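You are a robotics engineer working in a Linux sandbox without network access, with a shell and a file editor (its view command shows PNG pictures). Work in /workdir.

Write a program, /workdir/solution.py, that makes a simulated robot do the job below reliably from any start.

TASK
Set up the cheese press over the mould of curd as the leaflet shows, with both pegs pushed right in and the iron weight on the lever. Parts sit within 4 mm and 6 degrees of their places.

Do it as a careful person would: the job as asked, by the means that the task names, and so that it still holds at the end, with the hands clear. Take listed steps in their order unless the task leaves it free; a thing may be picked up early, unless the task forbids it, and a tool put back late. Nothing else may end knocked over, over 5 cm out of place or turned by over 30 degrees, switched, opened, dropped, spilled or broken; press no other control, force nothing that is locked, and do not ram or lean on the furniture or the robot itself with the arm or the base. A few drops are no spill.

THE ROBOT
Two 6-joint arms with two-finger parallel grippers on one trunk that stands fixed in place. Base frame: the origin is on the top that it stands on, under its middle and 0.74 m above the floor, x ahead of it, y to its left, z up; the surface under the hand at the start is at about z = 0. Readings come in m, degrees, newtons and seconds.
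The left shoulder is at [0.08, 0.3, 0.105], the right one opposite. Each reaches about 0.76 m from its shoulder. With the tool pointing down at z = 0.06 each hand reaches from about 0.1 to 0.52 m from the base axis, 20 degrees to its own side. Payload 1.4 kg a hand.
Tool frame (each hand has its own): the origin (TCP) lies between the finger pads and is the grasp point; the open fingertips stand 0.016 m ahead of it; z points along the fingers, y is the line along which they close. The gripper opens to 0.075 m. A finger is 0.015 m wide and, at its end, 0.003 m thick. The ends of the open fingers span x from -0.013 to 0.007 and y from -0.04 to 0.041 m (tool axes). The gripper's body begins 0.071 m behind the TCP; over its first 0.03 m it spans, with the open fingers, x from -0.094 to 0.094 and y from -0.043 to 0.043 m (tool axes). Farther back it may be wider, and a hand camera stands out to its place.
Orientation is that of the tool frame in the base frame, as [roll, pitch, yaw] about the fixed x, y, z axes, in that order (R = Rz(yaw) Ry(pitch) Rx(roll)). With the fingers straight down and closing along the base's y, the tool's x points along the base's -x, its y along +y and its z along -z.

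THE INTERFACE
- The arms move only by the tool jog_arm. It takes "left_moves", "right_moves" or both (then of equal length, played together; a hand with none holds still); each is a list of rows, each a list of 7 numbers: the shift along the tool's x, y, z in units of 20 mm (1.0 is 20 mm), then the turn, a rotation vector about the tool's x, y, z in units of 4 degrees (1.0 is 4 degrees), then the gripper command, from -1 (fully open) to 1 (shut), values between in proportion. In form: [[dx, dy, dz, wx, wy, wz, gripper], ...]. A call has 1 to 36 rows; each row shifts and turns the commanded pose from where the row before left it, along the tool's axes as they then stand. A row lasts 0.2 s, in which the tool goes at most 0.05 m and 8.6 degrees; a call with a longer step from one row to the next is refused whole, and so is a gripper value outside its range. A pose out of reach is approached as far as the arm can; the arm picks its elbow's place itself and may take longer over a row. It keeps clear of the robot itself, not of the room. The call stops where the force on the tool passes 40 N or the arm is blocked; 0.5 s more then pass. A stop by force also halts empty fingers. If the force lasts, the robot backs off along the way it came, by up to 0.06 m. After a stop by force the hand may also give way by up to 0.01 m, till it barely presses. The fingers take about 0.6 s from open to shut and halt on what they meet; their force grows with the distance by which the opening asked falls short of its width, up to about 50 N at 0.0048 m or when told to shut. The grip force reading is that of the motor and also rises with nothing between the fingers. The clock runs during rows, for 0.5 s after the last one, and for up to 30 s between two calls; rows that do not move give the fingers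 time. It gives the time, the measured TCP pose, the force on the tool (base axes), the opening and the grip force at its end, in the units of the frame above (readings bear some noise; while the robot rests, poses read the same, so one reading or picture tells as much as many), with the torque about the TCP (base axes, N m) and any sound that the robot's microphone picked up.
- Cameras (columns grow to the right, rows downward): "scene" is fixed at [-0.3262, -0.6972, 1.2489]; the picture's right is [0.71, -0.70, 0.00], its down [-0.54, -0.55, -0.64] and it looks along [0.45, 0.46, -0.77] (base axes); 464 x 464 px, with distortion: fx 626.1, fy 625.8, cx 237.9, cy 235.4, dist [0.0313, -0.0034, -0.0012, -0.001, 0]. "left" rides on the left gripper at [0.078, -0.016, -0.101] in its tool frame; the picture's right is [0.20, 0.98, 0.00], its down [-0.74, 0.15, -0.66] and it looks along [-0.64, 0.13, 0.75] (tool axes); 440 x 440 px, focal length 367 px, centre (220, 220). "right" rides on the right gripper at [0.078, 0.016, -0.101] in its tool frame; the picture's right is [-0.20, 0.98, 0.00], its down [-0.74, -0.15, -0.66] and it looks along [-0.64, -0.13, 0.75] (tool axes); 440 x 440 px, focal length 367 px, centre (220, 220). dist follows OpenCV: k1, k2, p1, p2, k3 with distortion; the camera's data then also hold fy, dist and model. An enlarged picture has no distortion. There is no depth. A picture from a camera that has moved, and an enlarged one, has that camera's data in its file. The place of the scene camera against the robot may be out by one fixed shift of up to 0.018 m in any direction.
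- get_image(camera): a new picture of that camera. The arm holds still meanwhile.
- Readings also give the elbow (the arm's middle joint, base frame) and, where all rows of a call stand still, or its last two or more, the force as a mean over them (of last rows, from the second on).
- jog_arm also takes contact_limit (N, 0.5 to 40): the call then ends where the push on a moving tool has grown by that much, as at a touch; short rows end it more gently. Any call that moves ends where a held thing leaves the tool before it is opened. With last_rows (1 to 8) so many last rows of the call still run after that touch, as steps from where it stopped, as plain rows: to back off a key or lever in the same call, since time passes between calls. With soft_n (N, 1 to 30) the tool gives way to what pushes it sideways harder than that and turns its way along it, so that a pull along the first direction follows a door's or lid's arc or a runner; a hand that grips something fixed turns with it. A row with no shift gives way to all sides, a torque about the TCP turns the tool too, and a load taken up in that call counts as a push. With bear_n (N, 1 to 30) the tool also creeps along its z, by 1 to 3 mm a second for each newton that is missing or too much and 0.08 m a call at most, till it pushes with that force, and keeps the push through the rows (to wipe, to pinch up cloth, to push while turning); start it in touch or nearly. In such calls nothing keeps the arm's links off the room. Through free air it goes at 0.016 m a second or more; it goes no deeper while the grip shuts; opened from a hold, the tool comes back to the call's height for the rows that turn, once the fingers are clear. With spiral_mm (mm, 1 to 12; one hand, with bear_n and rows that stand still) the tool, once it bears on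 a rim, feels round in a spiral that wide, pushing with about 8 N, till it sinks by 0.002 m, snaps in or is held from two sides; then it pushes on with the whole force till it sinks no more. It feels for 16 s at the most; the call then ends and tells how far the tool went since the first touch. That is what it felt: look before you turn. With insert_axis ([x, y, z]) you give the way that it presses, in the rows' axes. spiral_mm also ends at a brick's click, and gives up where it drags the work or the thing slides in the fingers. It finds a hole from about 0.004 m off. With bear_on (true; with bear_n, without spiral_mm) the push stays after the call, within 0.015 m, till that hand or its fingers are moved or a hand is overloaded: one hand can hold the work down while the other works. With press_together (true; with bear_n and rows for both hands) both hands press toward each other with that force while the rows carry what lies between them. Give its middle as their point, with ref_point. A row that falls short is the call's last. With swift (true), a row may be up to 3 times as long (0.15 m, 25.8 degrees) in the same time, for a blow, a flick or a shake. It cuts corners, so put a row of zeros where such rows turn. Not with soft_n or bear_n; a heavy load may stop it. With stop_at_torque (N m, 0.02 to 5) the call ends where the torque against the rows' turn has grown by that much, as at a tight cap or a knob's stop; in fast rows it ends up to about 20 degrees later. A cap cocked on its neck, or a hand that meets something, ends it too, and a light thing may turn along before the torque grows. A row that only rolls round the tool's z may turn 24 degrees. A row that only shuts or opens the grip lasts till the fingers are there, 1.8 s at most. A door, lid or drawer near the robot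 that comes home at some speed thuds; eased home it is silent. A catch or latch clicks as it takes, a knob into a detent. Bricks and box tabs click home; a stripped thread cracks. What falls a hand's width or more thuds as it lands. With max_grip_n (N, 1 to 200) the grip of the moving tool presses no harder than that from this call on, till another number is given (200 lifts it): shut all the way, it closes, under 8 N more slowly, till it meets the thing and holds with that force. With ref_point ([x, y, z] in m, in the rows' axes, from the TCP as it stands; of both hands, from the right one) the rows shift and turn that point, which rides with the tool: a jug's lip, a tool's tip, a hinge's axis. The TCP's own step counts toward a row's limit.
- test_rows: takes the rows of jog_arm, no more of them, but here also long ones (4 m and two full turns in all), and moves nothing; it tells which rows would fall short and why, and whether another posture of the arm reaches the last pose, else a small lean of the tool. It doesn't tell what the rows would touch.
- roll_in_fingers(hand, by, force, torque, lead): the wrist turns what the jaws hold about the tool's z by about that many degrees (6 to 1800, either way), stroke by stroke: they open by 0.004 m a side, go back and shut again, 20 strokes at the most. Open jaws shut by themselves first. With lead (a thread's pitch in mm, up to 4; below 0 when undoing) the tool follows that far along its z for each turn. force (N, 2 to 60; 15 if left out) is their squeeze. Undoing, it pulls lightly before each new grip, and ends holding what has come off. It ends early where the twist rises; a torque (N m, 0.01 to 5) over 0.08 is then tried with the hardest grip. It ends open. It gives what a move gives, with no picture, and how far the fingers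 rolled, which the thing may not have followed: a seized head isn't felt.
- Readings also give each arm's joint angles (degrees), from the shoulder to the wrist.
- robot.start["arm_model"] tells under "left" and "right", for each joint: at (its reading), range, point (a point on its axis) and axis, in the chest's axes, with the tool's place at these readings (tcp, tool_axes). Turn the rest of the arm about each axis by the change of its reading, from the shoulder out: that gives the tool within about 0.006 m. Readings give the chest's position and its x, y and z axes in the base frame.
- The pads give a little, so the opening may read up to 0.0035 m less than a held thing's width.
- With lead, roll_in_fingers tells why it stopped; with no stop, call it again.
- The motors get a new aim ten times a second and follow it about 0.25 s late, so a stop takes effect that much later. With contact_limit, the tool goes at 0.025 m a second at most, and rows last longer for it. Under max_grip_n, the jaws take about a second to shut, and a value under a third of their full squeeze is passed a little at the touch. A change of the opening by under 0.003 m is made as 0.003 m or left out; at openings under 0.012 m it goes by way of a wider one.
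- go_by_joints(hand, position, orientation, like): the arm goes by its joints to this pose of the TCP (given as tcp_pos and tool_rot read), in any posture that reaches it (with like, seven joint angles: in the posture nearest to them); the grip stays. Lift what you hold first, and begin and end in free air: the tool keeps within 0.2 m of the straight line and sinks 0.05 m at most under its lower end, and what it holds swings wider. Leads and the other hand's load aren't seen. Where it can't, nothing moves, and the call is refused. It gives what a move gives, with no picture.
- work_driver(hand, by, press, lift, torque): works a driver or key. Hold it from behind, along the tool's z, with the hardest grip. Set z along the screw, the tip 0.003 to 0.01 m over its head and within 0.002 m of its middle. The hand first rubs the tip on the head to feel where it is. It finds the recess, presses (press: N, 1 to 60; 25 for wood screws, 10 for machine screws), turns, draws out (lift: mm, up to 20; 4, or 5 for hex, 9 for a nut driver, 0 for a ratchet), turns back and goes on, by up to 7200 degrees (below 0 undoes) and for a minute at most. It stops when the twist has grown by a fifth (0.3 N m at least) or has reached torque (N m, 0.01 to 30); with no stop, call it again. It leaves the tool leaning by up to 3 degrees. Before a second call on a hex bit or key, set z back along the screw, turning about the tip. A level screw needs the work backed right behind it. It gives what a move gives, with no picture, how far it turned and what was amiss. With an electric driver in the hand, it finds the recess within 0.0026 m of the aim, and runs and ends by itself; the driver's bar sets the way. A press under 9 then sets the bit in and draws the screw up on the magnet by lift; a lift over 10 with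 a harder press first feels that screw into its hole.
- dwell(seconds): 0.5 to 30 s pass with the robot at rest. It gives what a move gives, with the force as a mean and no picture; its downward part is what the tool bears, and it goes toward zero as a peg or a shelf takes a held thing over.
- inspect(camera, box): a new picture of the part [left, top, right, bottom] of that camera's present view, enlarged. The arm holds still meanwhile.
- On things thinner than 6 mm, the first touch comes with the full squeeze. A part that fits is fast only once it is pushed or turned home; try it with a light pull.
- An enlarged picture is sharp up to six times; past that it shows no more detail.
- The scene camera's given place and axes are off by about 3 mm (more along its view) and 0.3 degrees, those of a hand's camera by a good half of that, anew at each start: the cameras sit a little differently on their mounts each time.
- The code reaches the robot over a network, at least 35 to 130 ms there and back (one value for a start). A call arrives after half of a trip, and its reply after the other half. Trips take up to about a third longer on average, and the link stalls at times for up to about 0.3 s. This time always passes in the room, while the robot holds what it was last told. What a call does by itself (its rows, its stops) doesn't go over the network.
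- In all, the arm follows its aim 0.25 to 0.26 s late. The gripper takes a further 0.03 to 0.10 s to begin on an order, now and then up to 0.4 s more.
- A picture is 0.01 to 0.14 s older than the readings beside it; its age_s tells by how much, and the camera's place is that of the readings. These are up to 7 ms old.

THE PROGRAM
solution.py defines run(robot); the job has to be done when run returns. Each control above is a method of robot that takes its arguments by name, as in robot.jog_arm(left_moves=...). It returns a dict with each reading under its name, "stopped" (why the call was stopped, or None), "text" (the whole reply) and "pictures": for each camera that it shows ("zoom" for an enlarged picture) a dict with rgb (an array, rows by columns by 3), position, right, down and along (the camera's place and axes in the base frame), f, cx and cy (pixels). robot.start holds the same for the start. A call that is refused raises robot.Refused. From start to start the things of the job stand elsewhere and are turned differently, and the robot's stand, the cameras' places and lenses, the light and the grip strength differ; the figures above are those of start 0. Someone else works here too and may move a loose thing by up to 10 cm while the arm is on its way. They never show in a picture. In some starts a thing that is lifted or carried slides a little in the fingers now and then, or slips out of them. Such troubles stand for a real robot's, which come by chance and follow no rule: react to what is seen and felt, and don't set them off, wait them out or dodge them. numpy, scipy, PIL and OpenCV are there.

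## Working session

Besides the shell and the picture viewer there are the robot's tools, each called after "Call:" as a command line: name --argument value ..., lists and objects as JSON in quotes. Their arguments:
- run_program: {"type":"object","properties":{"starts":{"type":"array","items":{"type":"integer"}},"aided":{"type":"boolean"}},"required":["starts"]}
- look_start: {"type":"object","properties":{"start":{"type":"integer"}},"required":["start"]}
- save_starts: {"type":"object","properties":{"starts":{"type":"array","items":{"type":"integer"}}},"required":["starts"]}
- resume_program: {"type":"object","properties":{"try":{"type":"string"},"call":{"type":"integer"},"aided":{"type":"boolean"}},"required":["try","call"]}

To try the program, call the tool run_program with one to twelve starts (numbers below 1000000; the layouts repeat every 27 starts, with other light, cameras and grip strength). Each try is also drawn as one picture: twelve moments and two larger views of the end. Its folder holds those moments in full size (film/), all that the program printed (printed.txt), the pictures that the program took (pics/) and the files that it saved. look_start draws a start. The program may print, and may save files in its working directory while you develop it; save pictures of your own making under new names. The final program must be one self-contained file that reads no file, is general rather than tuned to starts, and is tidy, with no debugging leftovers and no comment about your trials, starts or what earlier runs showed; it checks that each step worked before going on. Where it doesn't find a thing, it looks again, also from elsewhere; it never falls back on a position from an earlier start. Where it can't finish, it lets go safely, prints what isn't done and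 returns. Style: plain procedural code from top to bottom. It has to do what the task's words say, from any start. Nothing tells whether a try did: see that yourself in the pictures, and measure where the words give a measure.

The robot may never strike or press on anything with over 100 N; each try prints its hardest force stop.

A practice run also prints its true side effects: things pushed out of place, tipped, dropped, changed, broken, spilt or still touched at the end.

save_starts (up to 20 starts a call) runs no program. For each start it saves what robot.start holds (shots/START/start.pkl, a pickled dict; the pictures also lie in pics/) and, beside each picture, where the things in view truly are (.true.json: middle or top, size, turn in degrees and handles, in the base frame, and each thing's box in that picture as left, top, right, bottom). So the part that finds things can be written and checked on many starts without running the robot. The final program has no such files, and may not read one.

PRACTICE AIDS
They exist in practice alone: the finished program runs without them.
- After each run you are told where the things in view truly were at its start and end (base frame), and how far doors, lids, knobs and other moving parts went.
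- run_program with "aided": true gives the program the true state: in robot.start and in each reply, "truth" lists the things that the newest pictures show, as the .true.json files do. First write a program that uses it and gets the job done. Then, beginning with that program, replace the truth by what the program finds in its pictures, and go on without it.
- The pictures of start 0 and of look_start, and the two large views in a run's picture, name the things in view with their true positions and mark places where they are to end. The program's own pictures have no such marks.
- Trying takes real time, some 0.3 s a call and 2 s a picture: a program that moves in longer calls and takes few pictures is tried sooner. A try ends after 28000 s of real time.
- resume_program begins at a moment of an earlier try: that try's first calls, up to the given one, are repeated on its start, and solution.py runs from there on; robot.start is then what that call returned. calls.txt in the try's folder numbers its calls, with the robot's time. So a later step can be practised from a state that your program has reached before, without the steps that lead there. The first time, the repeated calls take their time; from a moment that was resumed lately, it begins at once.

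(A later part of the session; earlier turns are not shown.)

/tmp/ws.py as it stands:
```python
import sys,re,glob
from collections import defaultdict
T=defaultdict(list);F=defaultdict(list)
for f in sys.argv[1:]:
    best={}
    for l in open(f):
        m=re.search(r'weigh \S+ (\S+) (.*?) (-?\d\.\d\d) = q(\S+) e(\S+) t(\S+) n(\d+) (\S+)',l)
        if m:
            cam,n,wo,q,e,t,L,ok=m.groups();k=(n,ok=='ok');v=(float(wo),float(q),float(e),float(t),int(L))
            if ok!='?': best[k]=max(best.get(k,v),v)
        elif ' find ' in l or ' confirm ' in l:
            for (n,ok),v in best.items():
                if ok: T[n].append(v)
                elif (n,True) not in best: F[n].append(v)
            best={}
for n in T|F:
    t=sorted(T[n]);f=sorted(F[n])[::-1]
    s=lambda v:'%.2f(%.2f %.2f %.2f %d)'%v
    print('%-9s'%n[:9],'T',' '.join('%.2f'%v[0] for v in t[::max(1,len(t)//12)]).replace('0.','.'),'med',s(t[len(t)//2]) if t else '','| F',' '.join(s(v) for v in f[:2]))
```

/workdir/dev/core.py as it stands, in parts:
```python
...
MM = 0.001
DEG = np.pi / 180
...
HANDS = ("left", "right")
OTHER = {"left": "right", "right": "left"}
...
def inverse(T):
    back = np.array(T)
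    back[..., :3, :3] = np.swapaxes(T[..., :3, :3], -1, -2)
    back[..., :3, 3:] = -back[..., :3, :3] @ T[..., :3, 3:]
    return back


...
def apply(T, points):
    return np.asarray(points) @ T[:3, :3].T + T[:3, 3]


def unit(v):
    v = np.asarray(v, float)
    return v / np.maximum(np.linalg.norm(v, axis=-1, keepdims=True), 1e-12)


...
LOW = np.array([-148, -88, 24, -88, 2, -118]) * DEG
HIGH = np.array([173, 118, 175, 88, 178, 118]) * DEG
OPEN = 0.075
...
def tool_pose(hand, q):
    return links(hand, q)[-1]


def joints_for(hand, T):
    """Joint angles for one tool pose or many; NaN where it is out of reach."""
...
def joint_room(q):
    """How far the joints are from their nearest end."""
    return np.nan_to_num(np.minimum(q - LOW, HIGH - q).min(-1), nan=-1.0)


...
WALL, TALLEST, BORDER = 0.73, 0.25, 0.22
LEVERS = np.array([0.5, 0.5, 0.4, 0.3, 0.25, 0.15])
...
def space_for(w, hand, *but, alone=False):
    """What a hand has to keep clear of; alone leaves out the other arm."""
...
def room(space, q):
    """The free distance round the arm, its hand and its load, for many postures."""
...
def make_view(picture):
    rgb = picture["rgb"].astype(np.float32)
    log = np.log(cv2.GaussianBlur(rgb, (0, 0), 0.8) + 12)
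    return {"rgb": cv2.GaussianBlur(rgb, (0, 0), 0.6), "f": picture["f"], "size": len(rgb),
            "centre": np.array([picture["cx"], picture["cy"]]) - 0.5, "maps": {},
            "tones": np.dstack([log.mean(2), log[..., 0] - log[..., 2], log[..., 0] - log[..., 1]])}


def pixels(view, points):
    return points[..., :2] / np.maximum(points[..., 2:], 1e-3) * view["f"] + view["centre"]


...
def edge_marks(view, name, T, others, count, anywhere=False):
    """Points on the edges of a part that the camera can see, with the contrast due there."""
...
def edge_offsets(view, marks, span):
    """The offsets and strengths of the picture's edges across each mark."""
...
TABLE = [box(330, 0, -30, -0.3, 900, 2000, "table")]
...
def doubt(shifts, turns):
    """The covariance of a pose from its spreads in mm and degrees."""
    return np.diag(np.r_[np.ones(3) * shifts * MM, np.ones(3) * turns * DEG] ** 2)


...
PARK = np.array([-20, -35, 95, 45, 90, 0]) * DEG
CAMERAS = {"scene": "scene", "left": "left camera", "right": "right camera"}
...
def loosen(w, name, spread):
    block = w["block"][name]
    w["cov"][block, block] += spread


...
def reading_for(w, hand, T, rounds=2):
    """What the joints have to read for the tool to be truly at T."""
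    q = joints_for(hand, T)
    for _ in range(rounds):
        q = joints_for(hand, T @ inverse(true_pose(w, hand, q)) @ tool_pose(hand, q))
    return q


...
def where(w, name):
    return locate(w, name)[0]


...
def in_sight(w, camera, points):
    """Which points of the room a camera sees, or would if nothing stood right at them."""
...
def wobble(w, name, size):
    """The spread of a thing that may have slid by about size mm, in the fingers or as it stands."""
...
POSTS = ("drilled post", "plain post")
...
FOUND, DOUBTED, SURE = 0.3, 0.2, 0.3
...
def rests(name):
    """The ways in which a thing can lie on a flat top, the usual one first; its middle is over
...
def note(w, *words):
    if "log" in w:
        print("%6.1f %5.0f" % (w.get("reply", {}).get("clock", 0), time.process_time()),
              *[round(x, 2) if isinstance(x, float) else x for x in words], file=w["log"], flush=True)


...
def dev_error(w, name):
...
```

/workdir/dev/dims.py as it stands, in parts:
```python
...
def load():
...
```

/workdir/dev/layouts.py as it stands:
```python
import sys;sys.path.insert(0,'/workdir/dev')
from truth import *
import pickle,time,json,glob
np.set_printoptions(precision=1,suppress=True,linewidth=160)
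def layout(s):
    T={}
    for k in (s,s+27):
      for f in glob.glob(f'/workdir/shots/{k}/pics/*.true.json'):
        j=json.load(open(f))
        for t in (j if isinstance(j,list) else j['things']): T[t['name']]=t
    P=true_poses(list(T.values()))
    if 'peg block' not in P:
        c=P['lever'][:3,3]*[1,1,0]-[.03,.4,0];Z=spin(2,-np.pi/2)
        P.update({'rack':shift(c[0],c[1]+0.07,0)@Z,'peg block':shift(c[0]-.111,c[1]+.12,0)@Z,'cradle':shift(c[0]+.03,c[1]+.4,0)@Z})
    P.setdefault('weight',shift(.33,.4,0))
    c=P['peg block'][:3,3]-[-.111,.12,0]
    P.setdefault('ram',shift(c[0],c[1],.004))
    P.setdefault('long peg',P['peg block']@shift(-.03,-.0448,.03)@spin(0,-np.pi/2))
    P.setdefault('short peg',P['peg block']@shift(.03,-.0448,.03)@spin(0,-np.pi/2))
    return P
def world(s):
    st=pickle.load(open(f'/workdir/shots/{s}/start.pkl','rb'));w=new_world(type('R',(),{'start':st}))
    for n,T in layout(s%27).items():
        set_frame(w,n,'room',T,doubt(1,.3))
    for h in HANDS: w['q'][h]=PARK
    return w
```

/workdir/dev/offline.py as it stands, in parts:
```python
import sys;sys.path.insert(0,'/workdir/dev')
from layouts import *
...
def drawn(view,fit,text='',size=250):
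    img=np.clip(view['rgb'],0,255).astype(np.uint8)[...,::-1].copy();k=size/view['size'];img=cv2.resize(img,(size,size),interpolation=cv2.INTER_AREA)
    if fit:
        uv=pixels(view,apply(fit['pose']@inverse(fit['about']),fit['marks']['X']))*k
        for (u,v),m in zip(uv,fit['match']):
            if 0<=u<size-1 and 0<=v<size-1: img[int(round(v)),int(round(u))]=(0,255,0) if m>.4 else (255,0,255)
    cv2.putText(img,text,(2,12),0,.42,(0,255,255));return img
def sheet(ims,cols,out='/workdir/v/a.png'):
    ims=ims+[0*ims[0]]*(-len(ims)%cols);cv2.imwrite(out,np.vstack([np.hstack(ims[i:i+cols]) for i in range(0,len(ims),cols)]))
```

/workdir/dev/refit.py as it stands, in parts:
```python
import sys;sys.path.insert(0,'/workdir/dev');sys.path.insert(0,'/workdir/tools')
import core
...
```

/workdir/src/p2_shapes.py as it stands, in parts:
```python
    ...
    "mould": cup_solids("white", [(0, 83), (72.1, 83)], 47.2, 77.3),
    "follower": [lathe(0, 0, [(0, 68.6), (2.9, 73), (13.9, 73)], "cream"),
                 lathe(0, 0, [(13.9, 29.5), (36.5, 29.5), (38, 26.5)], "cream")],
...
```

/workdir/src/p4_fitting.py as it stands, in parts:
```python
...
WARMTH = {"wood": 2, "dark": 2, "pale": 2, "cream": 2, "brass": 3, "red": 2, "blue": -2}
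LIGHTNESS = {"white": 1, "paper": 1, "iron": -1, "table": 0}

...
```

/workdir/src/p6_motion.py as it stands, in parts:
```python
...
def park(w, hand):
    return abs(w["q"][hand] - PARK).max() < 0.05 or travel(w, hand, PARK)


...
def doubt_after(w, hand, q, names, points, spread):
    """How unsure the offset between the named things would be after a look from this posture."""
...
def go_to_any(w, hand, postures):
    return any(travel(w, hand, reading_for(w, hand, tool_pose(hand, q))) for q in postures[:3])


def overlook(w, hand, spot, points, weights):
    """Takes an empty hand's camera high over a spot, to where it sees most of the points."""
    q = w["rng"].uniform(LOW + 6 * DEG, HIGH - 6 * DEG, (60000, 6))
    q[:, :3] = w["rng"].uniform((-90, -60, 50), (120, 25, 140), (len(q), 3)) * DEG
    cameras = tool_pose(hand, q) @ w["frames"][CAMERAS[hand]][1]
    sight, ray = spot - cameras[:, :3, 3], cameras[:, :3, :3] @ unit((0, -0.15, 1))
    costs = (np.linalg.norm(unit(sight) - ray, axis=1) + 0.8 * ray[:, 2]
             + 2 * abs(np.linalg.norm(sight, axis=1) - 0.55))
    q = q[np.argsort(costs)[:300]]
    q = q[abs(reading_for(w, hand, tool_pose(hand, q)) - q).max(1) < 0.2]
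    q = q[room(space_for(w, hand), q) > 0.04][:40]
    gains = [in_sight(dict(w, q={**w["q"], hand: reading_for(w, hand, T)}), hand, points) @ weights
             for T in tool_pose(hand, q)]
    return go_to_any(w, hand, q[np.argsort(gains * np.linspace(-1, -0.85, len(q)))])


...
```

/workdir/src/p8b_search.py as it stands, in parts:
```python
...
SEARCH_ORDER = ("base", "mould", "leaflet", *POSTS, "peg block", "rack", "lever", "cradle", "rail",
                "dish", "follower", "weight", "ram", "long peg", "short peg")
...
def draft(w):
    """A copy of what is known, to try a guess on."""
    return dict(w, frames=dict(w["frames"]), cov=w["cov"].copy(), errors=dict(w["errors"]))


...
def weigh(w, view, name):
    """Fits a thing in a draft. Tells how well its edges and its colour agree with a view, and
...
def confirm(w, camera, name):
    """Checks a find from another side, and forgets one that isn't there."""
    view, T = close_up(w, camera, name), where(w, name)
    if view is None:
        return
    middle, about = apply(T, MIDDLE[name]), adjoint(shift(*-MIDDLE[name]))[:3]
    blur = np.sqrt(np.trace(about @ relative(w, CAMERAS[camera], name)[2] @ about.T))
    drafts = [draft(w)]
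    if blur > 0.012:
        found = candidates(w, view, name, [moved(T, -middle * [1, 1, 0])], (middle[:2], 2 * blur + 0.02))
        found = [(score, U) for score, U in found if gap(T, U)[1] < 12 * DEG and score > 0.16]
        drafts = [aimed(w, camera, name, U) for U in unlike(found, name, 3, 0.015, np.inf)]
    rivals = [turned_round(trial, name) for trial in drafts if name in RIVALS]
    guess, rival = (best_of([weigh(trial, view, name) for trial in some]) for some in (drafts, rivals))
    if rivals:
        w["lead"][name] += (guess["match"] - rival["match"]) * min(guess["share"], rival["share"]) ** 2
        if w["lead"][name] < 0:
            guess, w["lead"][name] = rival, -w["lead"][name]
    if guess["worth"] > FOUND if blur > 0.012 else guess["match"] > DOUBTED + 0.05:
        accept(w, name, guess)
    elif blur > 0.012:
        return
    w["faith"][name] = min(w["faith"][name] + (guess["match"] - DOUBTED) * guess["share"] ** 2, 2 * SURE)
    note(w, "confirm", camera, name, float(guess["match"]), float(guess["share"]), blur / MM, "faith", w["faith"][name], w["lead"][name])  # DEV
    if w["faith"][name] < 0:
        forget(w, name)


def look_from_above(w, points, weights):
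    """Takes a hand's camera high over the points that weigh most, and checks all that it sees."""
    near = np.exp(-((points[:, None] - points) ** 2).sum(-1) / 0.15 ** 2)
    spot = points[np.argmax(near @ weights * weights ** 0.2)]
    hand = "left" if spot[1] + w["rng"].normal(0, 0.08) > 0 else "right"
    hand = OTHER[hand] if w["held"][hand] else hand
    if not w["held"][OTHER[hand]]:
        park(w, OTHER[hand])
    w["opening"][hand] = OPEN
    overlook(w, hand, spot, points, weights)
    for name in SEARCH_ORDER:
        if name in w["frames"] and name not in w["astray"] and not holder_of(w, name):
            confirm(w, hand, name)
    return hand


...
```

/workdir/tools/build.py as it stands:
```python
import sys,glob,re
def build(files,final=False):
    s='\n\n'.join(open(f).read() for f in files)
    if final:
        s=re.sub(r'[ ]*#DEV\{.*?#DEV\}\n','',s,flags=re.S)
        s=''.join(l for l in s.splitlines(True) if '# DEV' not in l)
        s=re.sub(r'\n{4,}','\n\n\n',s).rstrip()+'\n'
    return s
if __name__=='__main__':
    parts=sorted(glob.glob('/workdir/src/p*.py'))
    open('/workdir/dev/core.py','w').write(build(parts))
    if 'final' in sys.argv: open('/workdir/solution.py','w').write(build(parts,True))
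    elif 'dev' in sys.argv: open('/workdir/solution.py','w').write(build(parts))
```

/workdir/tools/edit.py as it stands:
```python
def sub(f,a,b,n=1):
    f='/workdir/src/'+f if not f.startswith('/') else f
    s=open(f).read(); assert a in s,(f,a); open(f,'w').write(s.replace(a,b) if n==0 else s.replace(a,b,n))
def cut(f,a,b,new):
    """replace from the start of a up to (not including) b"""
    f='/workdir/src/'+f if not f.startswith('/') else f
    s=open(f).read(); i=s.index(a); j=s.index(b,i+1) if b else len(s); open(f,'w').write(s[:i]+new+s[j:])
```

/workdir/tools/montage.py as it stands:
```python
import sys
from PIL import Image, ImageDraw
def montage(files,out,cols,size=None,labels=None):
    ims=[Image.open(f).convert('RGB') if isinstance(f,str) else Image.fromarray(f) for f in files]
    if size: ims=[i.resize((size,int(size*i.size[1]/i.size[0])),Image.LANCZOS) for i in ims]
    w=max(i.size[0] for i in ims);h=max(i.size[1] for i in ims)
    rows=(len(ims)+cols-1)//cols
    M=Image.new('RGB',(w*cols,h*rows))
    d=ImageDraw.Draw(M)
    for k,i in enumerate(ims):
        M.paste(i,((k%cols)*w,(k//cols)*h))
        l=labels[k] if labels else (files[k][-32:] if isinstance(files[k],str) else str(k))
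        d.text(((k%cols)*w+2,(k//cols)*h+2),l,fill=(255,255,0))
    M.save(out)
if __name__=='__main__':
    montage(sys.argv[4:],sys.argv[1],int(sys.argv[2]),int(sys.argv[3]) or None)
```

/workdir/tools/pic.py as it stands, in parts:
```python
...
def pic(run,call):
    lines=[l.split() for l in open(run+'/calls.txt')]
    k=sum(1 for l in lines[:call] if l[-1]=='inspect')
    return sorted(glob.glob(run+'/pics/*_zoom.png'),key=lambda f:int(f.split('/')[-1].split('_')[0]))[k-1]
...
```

```bash
cd /workdir; cat > tools/found.sh <<'E'
for d in runs/$1_*; do echo ${d#runs/} tours $(grep -c TOUR $d/log.txt) $(grep FOUND $d/log.txt | sed 's/.*FOUND//' | awk '/WRONG|MISSING| 0\.[012][0-9] ok|other/' | tr '\n' ';') $(grep FOUND $d/log.txt | tail -1 | cut -c1-13) $(grep POSTS $d/log.txt | cut -c13-); done
E
sh tools/found.sh 021; python3 /tmp/ws.py runs/021_*/log.txt | cut -c1-170
```

```text
021_start11 tours 17 189.9 98 POSTS 1.44 0.05
021_start21 tours 23 drilled post 0.21 ok 19mm 0d; plain post 0.18 ok 18mm 1d; peg block 0.28 ok 18mm 0d; weight 0.24 ok 17mm 7d; 189.1 91 POSTS 1.42 0.03
021_start31 tours 24 dish 0.05 ok 13mm 7d; 378.3 157 POSTS 1.4 0.19
021_start33 tours 24 follower 0.00 MISSING; 257.2 115 POSTS 1.31 0.04
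021_start41 tours 24 dish 0.06 ok 9mm 4d; follower 0.00 MISSING; 313.0 108 POSTS 1.16 0.11
021_start7 tours 24 drilled post 0.60 ok 7mm 1d other; plain post 0.00 MISSING; follower 0.00 MISSING; 352.0 173
base      T .13 .34 .37 .40 .44 .49 .54 .58 .60 .63 .68 .73 med 0.54(0.76 0.86 0.82 54) | F 0.01(0.12 0.08 0.63 51)
drilled p T .00 .50 .52 .60 .61 .62 .64 .66 .67 .68 .70 .71 .72 med 0.66(0.67 0.99 1.00 61) | F 0.06(0.15 0.41 1.00 100) 0.05(0.19 0.34 0.79 100)
plain pos T .18 .31 .49 .55 .56 .57 .58 .59 .61 .63 .63 .64 .64 .68 .69 .73 med 0.61(0.66 0.93 1.00 43) | F 0.20(0.44 0.45 1.00 72) 0.20(0.41 0.50 1.00 98)
rack      T .04 .45 .52 .59 .62 .64 .66 .67 .69 .70 .72 .74 .79 .82 med 0.67(0.75 0.89 1.00 92) | F 
follower  T .01 .11 .15 .18 .20 .21 .23 .29 .30 .37 .38 .39 .39 .41 med 0.29(0.49 0.58 1.00 100) | F 0.06(0.16 0.40 1.00 54) 0.02(0.12 0.20 1.00 100)
weight    T .00 .03 .13 .17 .21 .23 .26 .31 .35 .46 .50 .59 .65 .69 .72 med 0.31(0.55 0.57 1.00 100) | F 0.08(0.20 0.41 1.00 100) 0.03(0.16 0.22 0.92 100)
ram       T .00 .37 .41 .43 .44 .46 .50 .51 .53 .54 .56 .58 .59 .61 .68 med 0.51(0.75 0.68 1.00 100) | F 
peg block T -.00 .15 .21 .31 .34 .42 .52 .54 .57 .60 .65 .67 .73 med 0.53(0.76 0.71 1.00 64) | F 0.40(0.67 0.68 0.87 28) 0.10(0.29 0.34 0.98 65)
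cradle    T .08 .31 .37 .41 .44 .46 .48 .50 .52 .54 .56 .59 .65 .73 med 0.49(0.70 0.69 1.00 11) | F 0.06(0.19 0.30 1.00 90) 0.03(0.11 0.34 0.77 87)
long peg  T .54 .59 .60 .64 .68 .70 .73 .75 .77 .78 .80 .82 .84 med 0.74(0.80 0.93 1.00 72) | F 
mould     T .32 .51 .55 .58 .59 .61 .64 .66 .68 .70 .71 .72 .85 med 0.65(0.65 1.00 1.00 42) | F 0.04(0.13 0.40 0.83 59) 0.02(0.11 0.15 0.90 70)
leaflet   T .06 .24 .27 .32 .38 .42 .46 .54 .62 .70 .76 .85 .93 med 0.47(0.59 0.81 1.00 39) | F 0.44(0.66 0.66 1.00 25) 0.37(0.53 0.70 1.00 28)
lever     T .02 .10 .18 .22 .32 .43 .50 .56 .61 .67 .74 .77 .80 med 0.50(0.71 0.85 1.00 64) | F 0.09(0.28 0.30 1.00 84) 0.08(0.35 0.33 0.68 39)
dish      T .03 .11 .14 .16 .17 .19 .31 .42 .61 .73 .77 .79 .80 .80 .82 .83 .86 .88 med 0.71(0.72 0.98 1.00 36) | F 0.10(0.16 0.64 1.00 37) 0.08(0.16 0.48 1.00 50)
rail      T .00 .43 .52 .58 .67 .68 .70 .71 .74 .75 .77 .79 .82 med 0.70(0.78 0.90 1.00 100) | F 0.42(0.60 0.77 0.91 42) 0.07(0.19 0.36 0.93 55)
short peg T .57 .63 .64 .68 .70 .70 .71 .72 .76 .76 .77 .77 .80 med 0.72(0.73 0.99 1.00 100) | F 0.01(0.13 0.28 0.16 100) 0.00(0.06 -0.17 0.04 64)
```

```bash
cd /workdir; grep -v "weigh \|arrived" runs/021_start21/log.txt | grep -v " 0.0 0.0 " | cut -c1-7,14-120 | sed -n '17,75p' | awk '!/confirm/ || /post|block|weight/'
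```

```text
  32.2 find scene long peg 0.84 ok 11mm 0d
  32.2 find scene short peg 0.72 ok 11mm 5d
  32.2 TOUR ['base', 'leaflet', 'drilled post', 'plain post', 'peg block', 'rack', 'lever', 'cradle', 'rail', 'dis
  32.2 path right 0.04 2
  56.6 confirm right peg block 0.75 0.1 2.72 faith 0.22 0.02
  56.6 find right mould 0.47 ok 17mm 1d
  56.6 find right weight 0.03 WRONG 175mm 7d
  56.6 TOUR ['mould', 'leaflet', 'drilled post', 'plain post', 'peg block', 'rack', 'rail', 'dish', 'follower', 'r
  56.6 path right 0.04 2
  65.4 find right weight 0.01 WRONG 478mm 6d
  65.4 TOUR ['mould', 'leaflet', 'drilled post', 'plain post', 'peg block', 'rail', 'dish', 'follower', 'long peg'
  65.4 path right 0.04 3
  76.0 confirm right drilled post 0.64 0.08 1.88 faith 0.21 0.02
  76.0 find right weight 0.66 ok 20mm 7d
  76.0 confirm scene weight 0.46 0.35 1.91 faith 0.24 0.02
  76.0 TOUR ['leaflet', 'drilled post', 'plain post', 'peg block', 'rail', 'dish', 'follower', 'weight', 'long peg
  76.0 path right 0.04 2
  81.1 TOUR ['leaflet', 'drilled post', 'plain post', 'peg block', 'rail', 'weight', 'long peg', 'short peg'] []
  81.1 path right 0.04 None
  81.1 path right 0.02 2
  99.5 TOUR ['leaflet', 'drilled post', 'plain post', 'peg block', 'rail', 'weight', 'long peg', 'short peg'] []
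  99.5 path right 0.04 2
 103.5 TOUR ['leaflet', 'drilled post', 'plain post', 'peg block', 'weight', 'long peg', 'short peg'] []
 103.5 path right 0.04 2
 106.8 confirm right peg block 0.01 0.34 1.3 faith 0.19 0.02
```

```bash
cd /workdir; python3 - <<'E'
import glob,json,sys
sys.path.insert(0,'tools')
from montage import montage
fs=sorted(glob.glob('runs/021_start21/pics/*_zoom.png'))
full=[f for f in fs if json.load(open(f[:-3]+'json'))['f']<400]
print(len(full))
montage(full[:15],'v/a.png',5,240)
E
grep "TOUR" runs/021_start21/log.txt | tail -2 | cut -c1-200
```

```text
24
 168.6    84 TOUR ['drilled post', 'plain post'] []
 189.1    91 TOUR [] []
```

View /workdir/v/a.png

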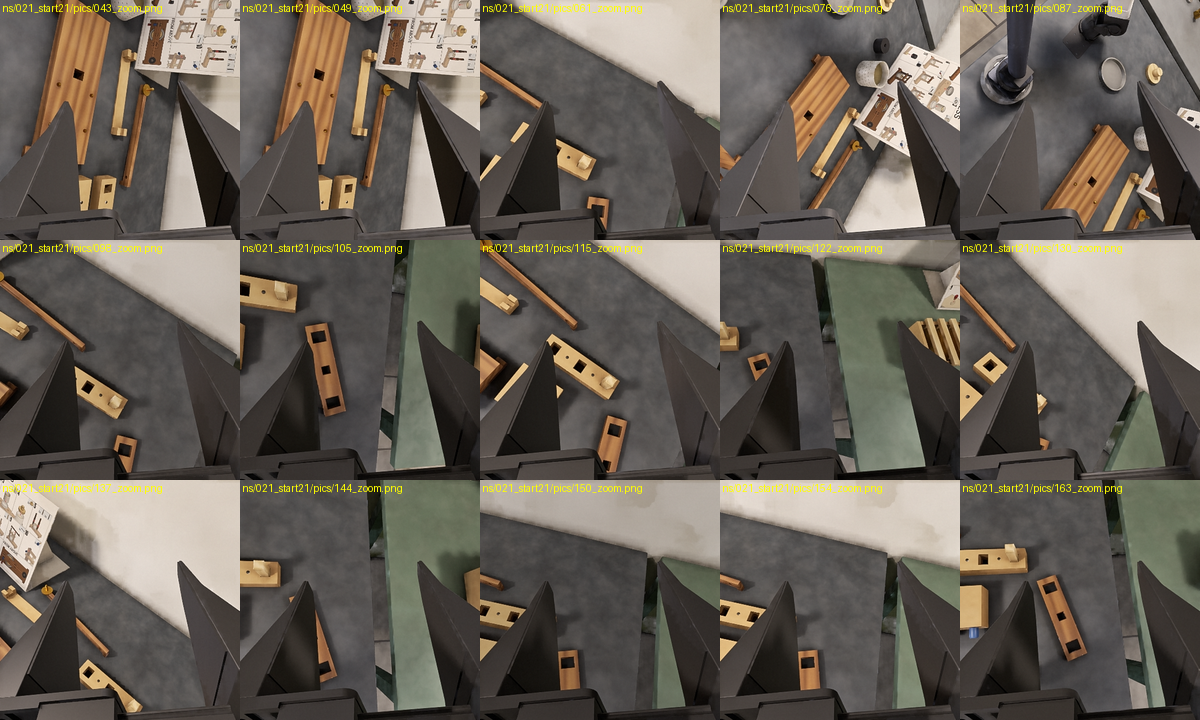

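```bash
cd /workdir; cat > /tmp/e2.py <<'E'
import sys; sys.path.insert(0,'/workdir/tools')
from edit import sub,cut
f='p6_motion.py'
cut(f,'def overlook(',None,'''def facing(w, space, point, distances, height):
    """Free postures in which a hand's camera has a point well in view, from above some height."""
    rng, hand = w["rng"], space["hand"]
    ahead = distances[:, None] * rng.normal((0, -0.2, 1), (0.13, 0.07, 0), (len(distances), 3))
    T = tool_pose(hand, rng.uniform(LOW, HIGH, (len(ahead), 6)))
    T[:, :3, 3] = point - np.einsum("nij,nj->ni", T[:, :3, :3], apply(w["frames"][CAMERAS[hand]][1], ahead))
    q = joints_for(hand, T)
    q = q[(joint_room(q) > 8 * DEG) & (T[:, 2, 3] > height)][:700]
    return q[room(space, q) > 0.036][:40] if len(q) else q


def overlook(w, spot, points, weights):
    """Takes the camera of an empty hand high over a spot, to where it sees most of the points."""
    choices = []
    for hand in (hand for hand in HANDS if not w["held"][hand]):
        w["opening"][hand] = OPEN
        parked = dict(w, q={other: w["q"][other] if w["held"][other] else PARK for other in HANDS})
        q = facing(w, space_for(parked, hand), spot, w["rng"].uniform(0.4, 0.65, 60000), TALLEST + 0.04)
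        gains = np.array([in_sight(dict(w, q={**parked["q"], hand: reading_for(w, hand, T)}), hand, points) @ weights
                          * (T[2, 3] / np.linalg.norm(T[:3, 3] - spot)) ** 0.5 for T in tool_pose(hand, q)])
        choices.append((gains.max(initial=0) * w["rng"].uniform(0.8, 1), hand, q[np.argsort(-gains)]))
    _, hand, postures = max(choices)
    note(w, "overlook", spot / MM, [(round(g, 1), len(q)) for g, _, q in choices], weights.sum())  # DEV
    if not w["held"][OTHER[hand]]:
        park(w, OTHER[hand])
    go_to_any(w, hand, postures)
    return hand


def watch(w, hand, names, points, spread, keep_off=np.zeros((0, 4))):
    """Takes an empty hand's camera to where it best tells these points of the last named thing."""
    space = space_for(w, hand)
    space["robot"] = np.vstack([space["robot"], keep_off])
    q = facing(w, space, apply(where(w, names[-1]), points.mean(0)), 0.18 + w["rng"].exponential(0.08, 12000), 0.05)
    costs = [np.sqrt(np.trace(doubt_after(w, hand, posture, names, points, spread)))
             * (1 + 0.2 * np.linalg.norm((posture - w["q"][hand]) * LEVERS)) for posture in q]
    note(w, "watch", hand, names, len(q), np.sqrt(np.trace(spread)) / MM, np.sort(costs)[:3] / MM)  # DEV
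    return go_to_any(w, hand, q[np.argsort(costs)])
''')
f='p8b_search.py'
cut(f,'''    spot = points[np.argmax(near''','''    for name in SEARCH_ORDER:
        if name in w["frames"] and name not in w["astray"]''','''    hand = overlook(w, points[np.argmax(near @ weights * weights ** 0.2)], points, weights)
''')
E
python3 /tmp/e2.py; python3 tools/build.py dev
cat > dev/replay.py <<'E'
import sys;sys.path.insert(0,'/workdir/dev');sys.path.insert(0,'/workdir/tools')
from offline import *
import json
from PIL import Image
def records(run,names=None):
    lines=[l.split() for l in open(run+'/calls.txt')];k=np.cumsum([l[-1]=='inspect' for l in lines])
    pics=sorted(glob.glob(run+'/pics/*_zoom.png'),key=lambda f:int(f.split('/')[-1].split('_')[0]))
    f=open(run+'/weighs.pkl','rb')
    while True:
        try: r=pickle.load(f)
        except EOFError: return
        if names is None or r['name'] in names:
            r['pic']=pics[k[r['call']-1]-1];r['run']=run;yield r
def setup(r):
    p=json.load(open(r['pic'][:-3]+'json'));p['rgb']=np.array(Image.open(r['pic']).convert('RGB'))
    assert abs(p['f']-r['f'])<1
    v=dict(make_view(p),camera=r['camera']);v['tints']=v['tones']-r['table']
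    w=draft(dict(r['w'],cov=np.zeros((186,186)),rng=np.random.default_rng(0),robot=None));b=w['block'][r['name']];w['cov'][b,b]=r['spread']
    return w,v
LAST={}
def _dw(w,view,name,fit,*a): LAST.update(fit=fit,vals=a,err=dev_error(w,name))
core.dev_weigh=_dw
def replay(r):
    w,v=setup(r);LAST.clear();g=core.weigh(w,v,r['name']);return g,v,dict(LAST)
E
cat > /tmp/r1.py <<'E'
import sys;sys.path.insert(0,'/workdir/dev')
from replay import *
name=sys.argv[1];lo=float(sys.argv[2]);best={}
for run in sorted(glob.glob('/workdir/runs/02[1-9]_*')):
    for r in records(run,[name]):
        if not dev_error(r['w'],name).startswith('ok'): continue
        g,v,L=replay(r)
        if L and g['share']>.4 and g['match']>best.get(r['pic'],(-1,))[0]:
            best[r['pic']]=(g['match'],drawn(v,L['fit'],'%s %s q%.2f e%.2f t%.2f'%(run[-2:],r['camera'][0],L['fit']['quality'],*L['vals'][1:3]),240))
b=sorted(best.values(),key=lambda x:x[0]);print(np.round([x[0] for x in b],2).tolist())
sheet([x[1] for x in b if x[0]<lo][:10],5,sys.argv[3])
E
export OMP_NUM_THREADS=1 OPENBLAS_NUM_THREADS=1; (python3 /tmp/r1.py dish 0.4 v/b.png > /tmp/o1 & python3 /tmp/r1.py weight 0.4 v/c.png; python3 /tmp/r1.py follower 0.4 v/d.png; wait; cat /tmp/o1); python3 -c "
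import cv2,numpy as np
cv2.imwrite('v/a.png',np.vstack([cv2.imread('v/%s.png'%k)[:480 if k!='d' else 240] for k in 'bcd']))"
```

```text
Traceback (most recent call last):
  File "/tmp/r1.py", line 6, in <module>
    if not dev_error(r['w'],name).startswith('ok'): continue
           ~~~~~~~~~^^^^^^^^^^^^^
  File "/workdir/dev/core.py", line 2685, in dev_error
    A = where(w, name)
  File "/workdir/dev/core.py", line 880, in where
    return locate(w, name)[0]
           ~~~~~~^^^^^^^^^
  File "/workdir/dev/core.py", line 862, in locate
    P, slope = locate(w, parent)
               ~~~~~~^^^^^^^^^^^
  File "/workdir/dev/core.py", line 866, in locate
    slope = np.zeros((6, len(w["cov"])))
                             ~^^^^^^^
KeyError: 'cov'
Traceback (most recent call last):
  File "/tmp/r1.py", line 6, in <module>
    if not dev_error(r['w'],name).startswith('ok'): continue
           ~~~~~~~~~^^^^^^^^^^^^^
  File "/workdir/dev/core.py", line 2685, in dev_error
    A = where(w, name)
  File "/workdir/dev/core.py", line 880, in where
    return locate(w, name)[0]
           ~~~~~~^^^^^^^^^
  File "/workdir/dev/core.py", line 862, in locate
    P, slope = locate(w, parent)
               ~~~~~~^^^^^^^^^^^
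  File "/workdir/dev/core.py", line 866, in locate
    slope = np.zeros((6, len(w["cov"])))
                             ~^^^^^^^
KeyError: 'cov'
Traceback (most recent call last):
  File "/tmp/r1.py", line 6, in <module>
    if not dev_error(r['w'],name).startswith('ok'): continue
           ~~~~~~~~~^^^^^^^^^^^^^
  File "/workdir/dev/core.py", line 2685, in dev_error
    A = where(w, name)
  File "/workdir/dev/core.py", line 880, in where
    return locate(w, name)[0]
           ~~~~~~^^^^^^^^^
  File "/workdir/dev/core.py", line 862, in locate
    P, slope = locate(w, parent)
               ~~~~~~^^^^^^^^^^^
  File "/workdir/dev/core.py", line 866, in locate
    slope = np.zeros((6, len(w["cov"])))
                             ~^^^^^^^
KeyError: 'cov'
[ WARN:0@0.008] global loadsave.cpp:275 findDecoder imread_('v/b.png'): can't open/read file: check file path/integrity
Traceback (most recent call last):
  File "<string>", line 3, in <module>
    cv2.imwrite('v/a.png',np.vstack([cv2.imread('v/%s.png'%k)[:480 if k!='d' else 240] for k in 'bcd']))
                                     ~~~~~~~~~~~~~~~~~~~~~~~~^^^^^^^^^^^^^^^^^^^^^^^^^
TypeError: 'NoneType' object is not subscriptable
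```

View /workdir/v/a.png

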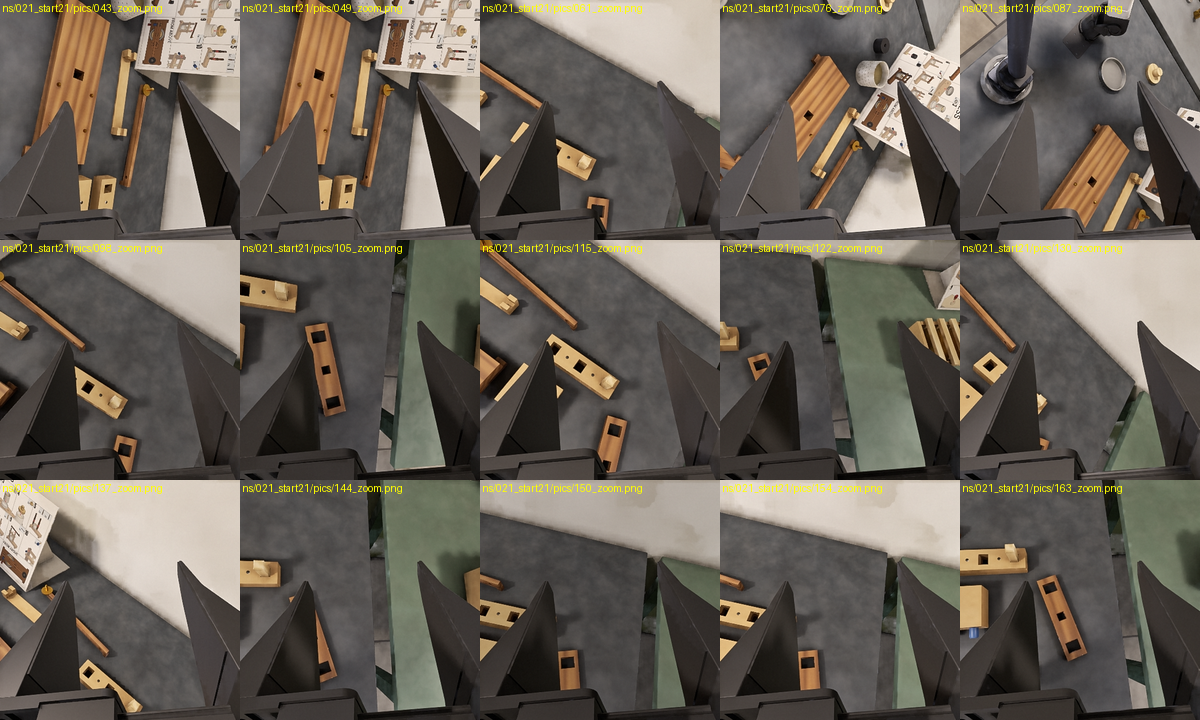

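```bash
cd /workdir; sed -i "s/r\['run'\]=run;yield r/r['run']=run;r['w']['cov']=np.zeros((186,186));yield r/" dev/replay.py; cat > /tmp/r1.sh <<'E'
export OMP_NUM_THREADS=1 OPENBLAS_NUM_THREADS=1; cd /workdir; (python3 /tmp/r1.py dish 0.4 v/b.png > /tmp/o1 & python3 /tmp/r1.py weight 0.4 v/c.png; python3 /tmp/r1.py follower 0.4 v/d.png; wait; cat /tmp/o1) 2>&1 | tail -5; python3 -c "
import cv2,numpy as np
cv2.imwrite('v/a.png',np.vstack([cv2.imread('v/%s.png'%k)[:480 if k=='c' else 240] for k in 'bcd']))"
E
sh /tmp/r1.sh
```

```text
[0.01, 0.03, 0.07, 0.07, 0.1, 0.13, 0.17, 0.17, 0.18, 0.21, 0.22, 0.22, 0.22, 0.23, 0.23, 0.24, 0.25, 0.27, 0.28, 0.3, 0.31, 0.31, 0.35, 0.36, 0.43, 0.48, 0.5, 0.5, 0.52, 0.59, 0.63, 0.64, 0.65, 0.66, 0.67, 0.69, 0.71, 0.71, 0.72, 0.73]
[0.01, 0.09, 0.14, 0.15, 0.15, 0.15, 0.17, 0.18, 0.18, 0.2, 0.2, 0.22, 0.25, 0.27, 0.29, 0.29, 0.3, 0.33, 0.36, 0.38, 0.38, 0.38, 0.39, 0.39, 0.39, 0.41, 0.48]
[0.03, 0.05, 0.12, 0.14, 0.16, 0.17, 0.17, 0.18, 0.3, 0.31, 0.61, 0.75, 0.77, 0.78, 0.8, 0.8, 0.82, 0.82, 0.82, 0.83, 0.83, 0.87, 0.88, 0.88]
```

View /workdir/v/a.png

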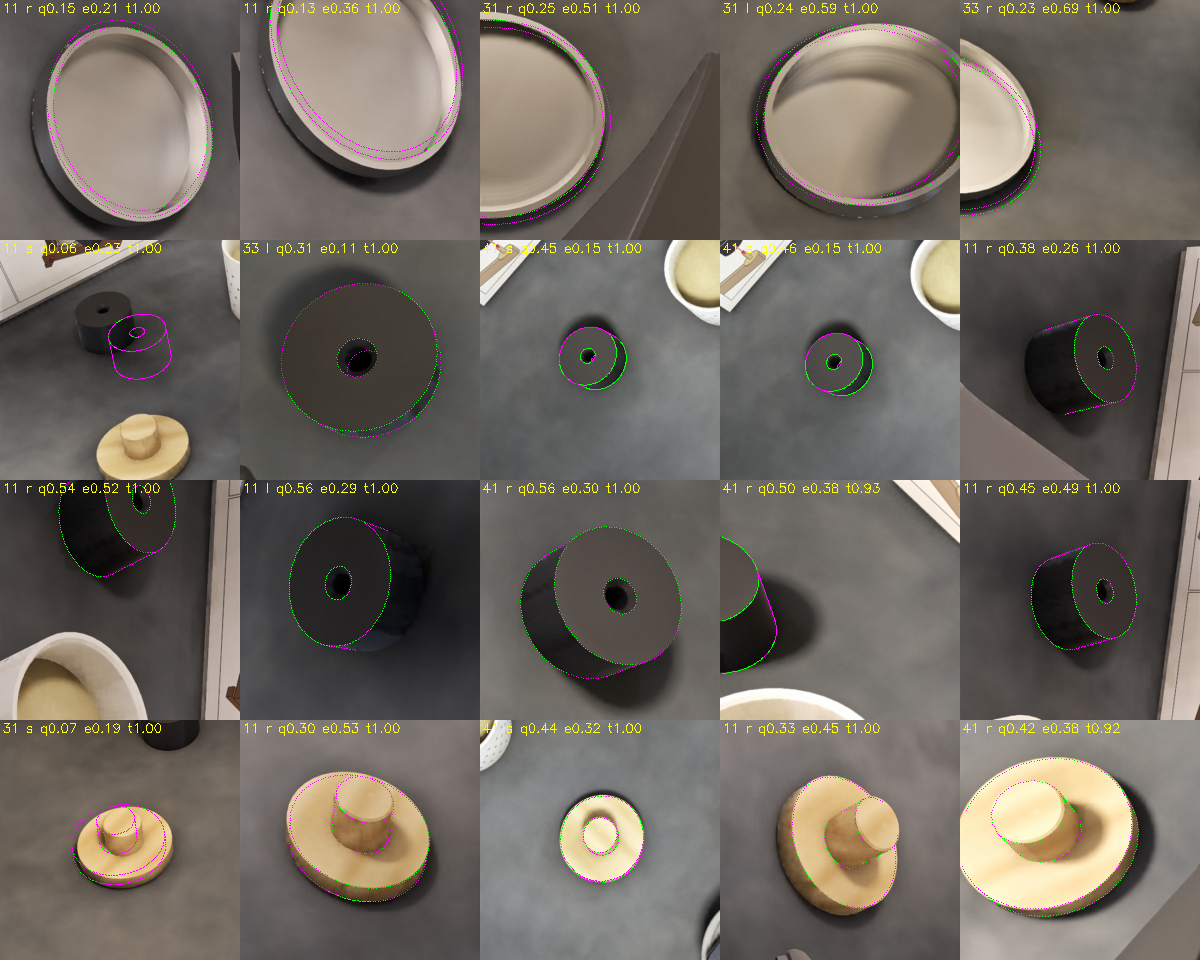

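```bash
cd /workdir; cat > /tmp/r2.py <<'E'
import sys;sys.path.insert(0,'/workdir/dev')
from replay import *
name='follower';ims=[];seen=set()
for run in sorted(glob.glob('/workdir/runs/021_*')):
    for r in records(run,[name]):
        if not dev_error(r['w'],name).startswith('ok') or r['pic'] in seen: continue
        r['spread']=r['spread']+doubt((2,2,.1),.01)
        g,v,L=replay(r)
        if L and g['share']>.7 and g['match']>.12:
            seen.add(r['pic']);fit=L['fit'];T=fit['pose']
            m=edge_marks(v,name,T,[('table',TABLE,T)],200);o,s=edge_offsets(v,m,6);k=s.argmax(1);off=o[np.arange(len(o)),k]
            P=apply(inverse(T),m['X'])/MM;rad=unit(P*[1,1,0])@T[:3,:3].T
            out=np.sign(((pixels(v,m['X']+1e-3*rad)-pixels(v,m['X']))*m['normal']).sum(1));mm=off*out*m['X'][:,2]/v['f']/MM
            R=np.hypot(P[:,0],P[:,1]);grp={'top':(abs(P[:,2]-13.9)<.2)&(R>30)&m['outline'],'topin':(abs(P[:,2]-13.9)<.2)&(R>30)&~m['outline'],'low':(P[:,2]<3.1),'knob':P[:,2]>36,'foot':(abs(P[:,2]-13.9)<.2)&(R<30)}
            print(run[-2:],r['camera'][0],'%.2f q%.2f'%(g['match'],fit['quality']),'px/mm %.1f'%(v['f']/m['X'][:,2].mean()*MM),' '.join('%s %.1f(%.2f)'%(n,np.median(mm[x]),np.median(s.max(1)[x])) for n,x in grp.items() if x.sum()>3))
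            if len(ims)<3 and g['match']<.2: ims.append(drawn(v,fit,'',440))
sheet(ims,3)
E
python3 /tmp/r2.py
```

```text
11 s 0.40 q0.52 px/mm 2.4 top 0.5(0.85) topin 0.3(0.96) low 0.3(0.83) knob -0.1(0.83) foot 0.0(0.94)
11 r 0.43 q0.59 px/mm 3.3 top 0.3(0.78) topin 0.1(0.98) low 0.3(0.88) knob -0.2(0.91) foot 0.1(0.94)
11 r 0.19 q0.40 px/mm 3.5 top 1.1(0.78) topin 0.4(0.98) low 0.5(0.87) knob -0.1(0.88) foot 0.1(0.91)
11 l 0.37 q0.56 px/mm 1.1 top 0.1(0.78) topin 0.1(0.98) low -0.0(0.70) knob -0.4(0.91) foot -0.2(0.93)
11 r 0.20 q0.36 px/mm 3.4 top 1.1(0.80) topin 0.1(0.98) low 0.3(0.86) knob -0.4(0.93) foot -0.3(0.95)
11 r 0.38 q0.58 px/mm 3.5 top 0.4(0.82) topin 0.2(0.98) low 0.3(0.86) knob -0.1(0.90) foot 0.0(0.95)
11 r 0.27 q0.48 px/mm 3.8 top 0.6(0.77) topin 0.3(0.97) low 0.4(0.82) knob -0.1(0.87) foot 0.1(0.91)
21 s 0.39 q0.52 px/mm 2.3 top 0.6(0.85) topin 0.4(0.96) low 0.3(0.80) knob -0.1(0.84) foot 0.2(0.89)
21 r 0.45 q0.60 px/mm 3.0 top 0.4(0.80) topin 0.2(0.98) low 0.6(0.86) knob -0.1(0.89) foot 0.1(0.94)
31 s 0.27 q0.45 px/mm 2.5 top 0.7(0.74) topin 0.1(0.97) low 1.1(0.81) knob -0.1(0.92) foot -0.1(0.90)
31 r 0.39 q0.58 px/mm 3.5 top 0.3(0.76) topin 0.1(0.99) low 0.4(0.85) knob 0.0(0.93) foot 0.0(0.92)
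31 s 0.31 q0.52 px/mm 2.5 top 0.6(0.74) topin 0.4(0.97) low 1.4(0.81) knob -0.0(0.92) foot 0.1(0.90)
31 r 0.37 q0.61 px/mm 3.5 top 0.3(0.76) topin 0.1(0.99) low 0.3(0.80) knob -0.1(0.94) foot -0.0(0.93)
31 s 0.29 q0.51 px/mm 2.5 top 0.6(0.73) topin 0.4(0.97) low 1.0(0.81) knob -0.1(0.92) foot 0.1(0.90)
33 s 0.15 q0.27 px/mm 2.2 top 0.9(0.78) topin 0.4(0.98) low -0.1(0.66) knob 0.1(0.90) foot -0.0(0.93)
33 r 0.29 q0.56 px/mm 3.7 top 0.3(0.67) topin 0.2(0.98) low 0.2(0.83) knob 0.1(0.94) foot 0.0(0.94)
41 s 0.14 q0.43 px/mm 2.2 top 0.7(0.82) topin 0.6(0.98) low 0.5(0.73) knob 0.2(0.93) foot -1.5(0.90)
41 r 0.15 q0.43 px/mm 4.1 top 0.7(0.57) topin 0.4(0.99) low 0.3(0.84) knob -0.0(0.78) foot 0.1(0.75)
41 r 0.18 q0.48 px/mm 3.7 top 0.7(0.60) topin 0.5(0.99) low 0.4(0.84) knob 0.0(0.79) foot 0.1(0.81)
t7 s 0.29 q0.52 px/mm 2.2 top 0.5(0.67) topin 0.3(0.98) low 0.3(0.83) knob -0.0(0.92) foot 0.0(0.93)
t7 r 0.18 q0.46 px/mm 3.3 top 0.6(0.63) topin 0.3(0.99) low 0.4(0.86) knob -0.1(0.91) foot 0.0(0.90)
```

View /workdir/v/a.png

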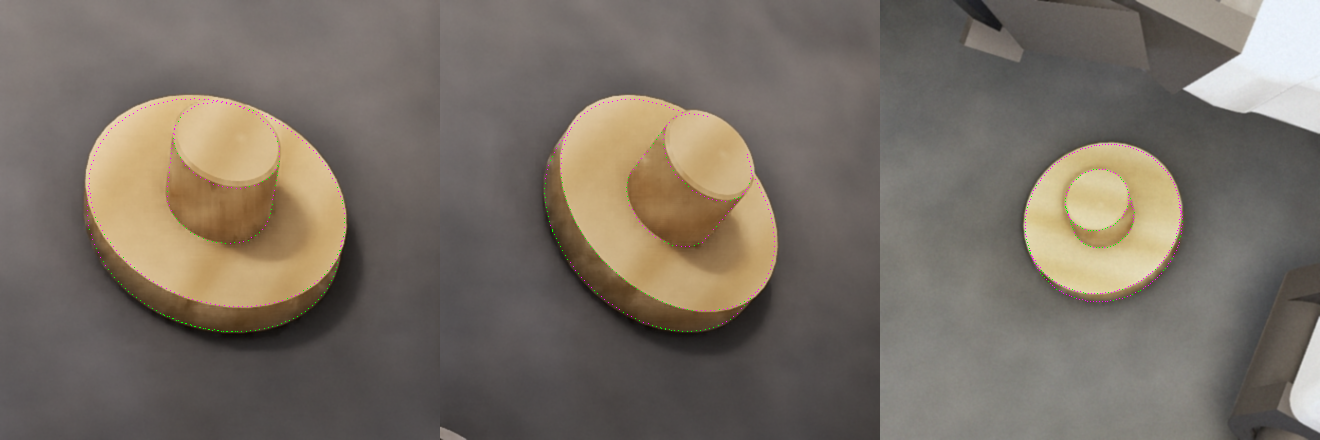

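```bash
cd /workdir; cat > /tmp/e3.py <<'E'
import sys; sys.path.insert(0,'/workdir/tools')
from edit import sub,cut
sub('p2_shapes.py','[(0, 68.6), (2.9, 73), (13.9, 73)]','[(0, 69.6), (2.9, 74.2), (13.9, 74.2)]')
sub('p4_fitting.py','"iron": -1, ','')
f='p8b_search.py'
sub(f,'''    if rivals:
''','''    if guess["match"] < 1.5 * FOUND and guess["share"] > 0.4 and blur < 0.012:
        trial = draft(w)
        loosen(trial, name, wobble(w, name, 4))
        freer = weigh(trial, view, name)
        guess = freer if freer["match"] > guess["match"] + 0.15 else guess
    if rivals:
''')
E
python3 /tmp/e3.py; python3 tools/build.py dev; sh /tmp/r1.sh;  grep "weigh.* post" runs/021_start7/log.txt | awk '$0 !~ /ok.*other/' | sort -k8 -n -r | head -5 | cut -c1-7,14-120; grep -c "weigh.*plain post" runs/021_start7/log.txt;  grep "weigh.* base" runs/021_start7/log.txt | head -4 | cut -c1-7,14-120
```

```text
[0.01, 0.27, 0.38, 0.41, 0.42, 0.42, 0.48, 0.48, 0.53, 0.54, 0.59, 0.6, 0.61, 0.61, 0.62, 0.63, 0.64, 0.65, 0.65, 0.65, 0.66, 0.67, 0.69, 0.69, 0.7, 0.71, 0.71, 0.73, 0.73, 0.74, 0.74, 0.75, 0.75, 0.75, 0.76, 0.78, 0.83, 0.83, 0.83, 0.87]
[0.0, 0.01, 0.22, 0.3, 0.31, 0.31, 0.33, 0.34, 0.35, 0.39, 0.4, 0.4, 0.41, 0.42, 0.45, 0.45, 0.45, 0.46, 0.46, 0.46, 0.49, 0.49, 0.5, 0.53, 0.54, 0.57, 0.58, 0.61]
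[0.03, 0.05, 0.12, 0.14, 0.16, 0.17, 0.17, 0.18, 0.3, 0.31, 0.61, 0.75, 0.77, 0.78, 0.8, 0.8, 0.82, 0.82, 0.82, 0.83, 0.83, 0.87, 0.88, 0.88]
 119.3    weigh 83 left drilled post 0.54 = q0.56 e0.97 t1.00 n57 WRONG 9mm 90d other s2.9
 141.0    weigh 106 right drilled post 0.47 = q0.55 e1.00 t0.87 n12 WRONG 11mm 89d other s3.6
 156.3    weigh 118 left drilled post 0.38 = q0.52 e0.73 t1.00 n46 WRONG 8mm 89d other s3.1
  73.1    weigh 47 right drilled post 0.37 = q0.49 e0.78 t0.96 n70 WRONG 12mm 66d other s1.6
 227.2    weigh 193 left drilled post 0.31 = q0.44 e0.75 t1.00 n28 WRONG 9mm 89d other s3.8
162
 119.3    weigh 93 left base 0.41 = q0.65 e0.86 t0.73 n64 ok 6mm 0d s1.1
 119.3    weigh 93 left base 0.41 = q0.65 e0.86 t0.73 n62 ok 6mm 0d s1.6
 119.3    weigh 93 left base 0.35 = q0.57 e0.86 t0.73 n61 WRONG 6mm 180d s3.3
 119.3    weigh 93 left base 0.34 = q0.65 e0.87 t0.73 n61 ok 6mm 0d s4.7
```

```bash
cd /workdir; grep "weigh.*plain post" runs/021_start7/log.txt | grep " [0-9]\{1,2\}mm.*other" | cut -c1-7,14-120 | sort -k7 -n -r | head -8; python3 - <<'E'
import sys;sys.path.insert(0,'dev')
from offline import *
P=layout(7);print(np.round(P['drilled post'],2));print([np.round(T[:3],3).tolist() for T in rests('plain post')[1:]])
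E
```

```text
  73.1    weigh 50 right plain post 0.05 = q0.21 e0.22 t1.00 n42 WRONG 71mm 97d other s0.4
  73.1    weigh 50 right plain post 0.02 = q0.15 e0.15 t1.00 n42 WRONG 70mm 96d other s1.9
  73.1    weigh 50 right plain post 0.02 = q0.15 e0.14 t1.00 n39 WRONG 71mm 98d other s1.2
 156.3    weigh 131 left plain post 0.01 = q0.14 e0.08 t1.00 n74 WRONG 76mm 97d other s0.4
 156.3    weigh 131 left plain post 0.01 = q0.12 e0.11 t1.00 n55 WRONG 79mm 99d other s2.4
 156.3    weigh 131 left plain post 0.01 = q0.12 e0.07 t1.00 n73 WRONG 76mm 98d other s0.6
 156.3    weigh 131 left plain post 0.01 = q0.10 e0.09 t1.00 n73 WRONG 93mm 96d other s1.0
  73.1    weigh 50 right plain post 0.01 = q0.14 e0.08 t0.99 n48 WRONG 69mm 101d other s1.5
[[ 0.  -0.7  0.7  0.1]
 [ 0.   0.7  0.7 -0.2]
 [-1.   0.   0.   0.1]
 [ 0.   0.   0.   1. ]]
[[[0.0, 0.0, 1.0, -0.119], [0.0, 1.0, 0.0, 0.0], [-1.0, 0.0, 0.0, 0.015]], [[1.0, 0.0, 0.0, 0.0], [0.0, 0.0, -1.0, 0.119], [0.0, 1.0, 0.0, 0.018]]]
```

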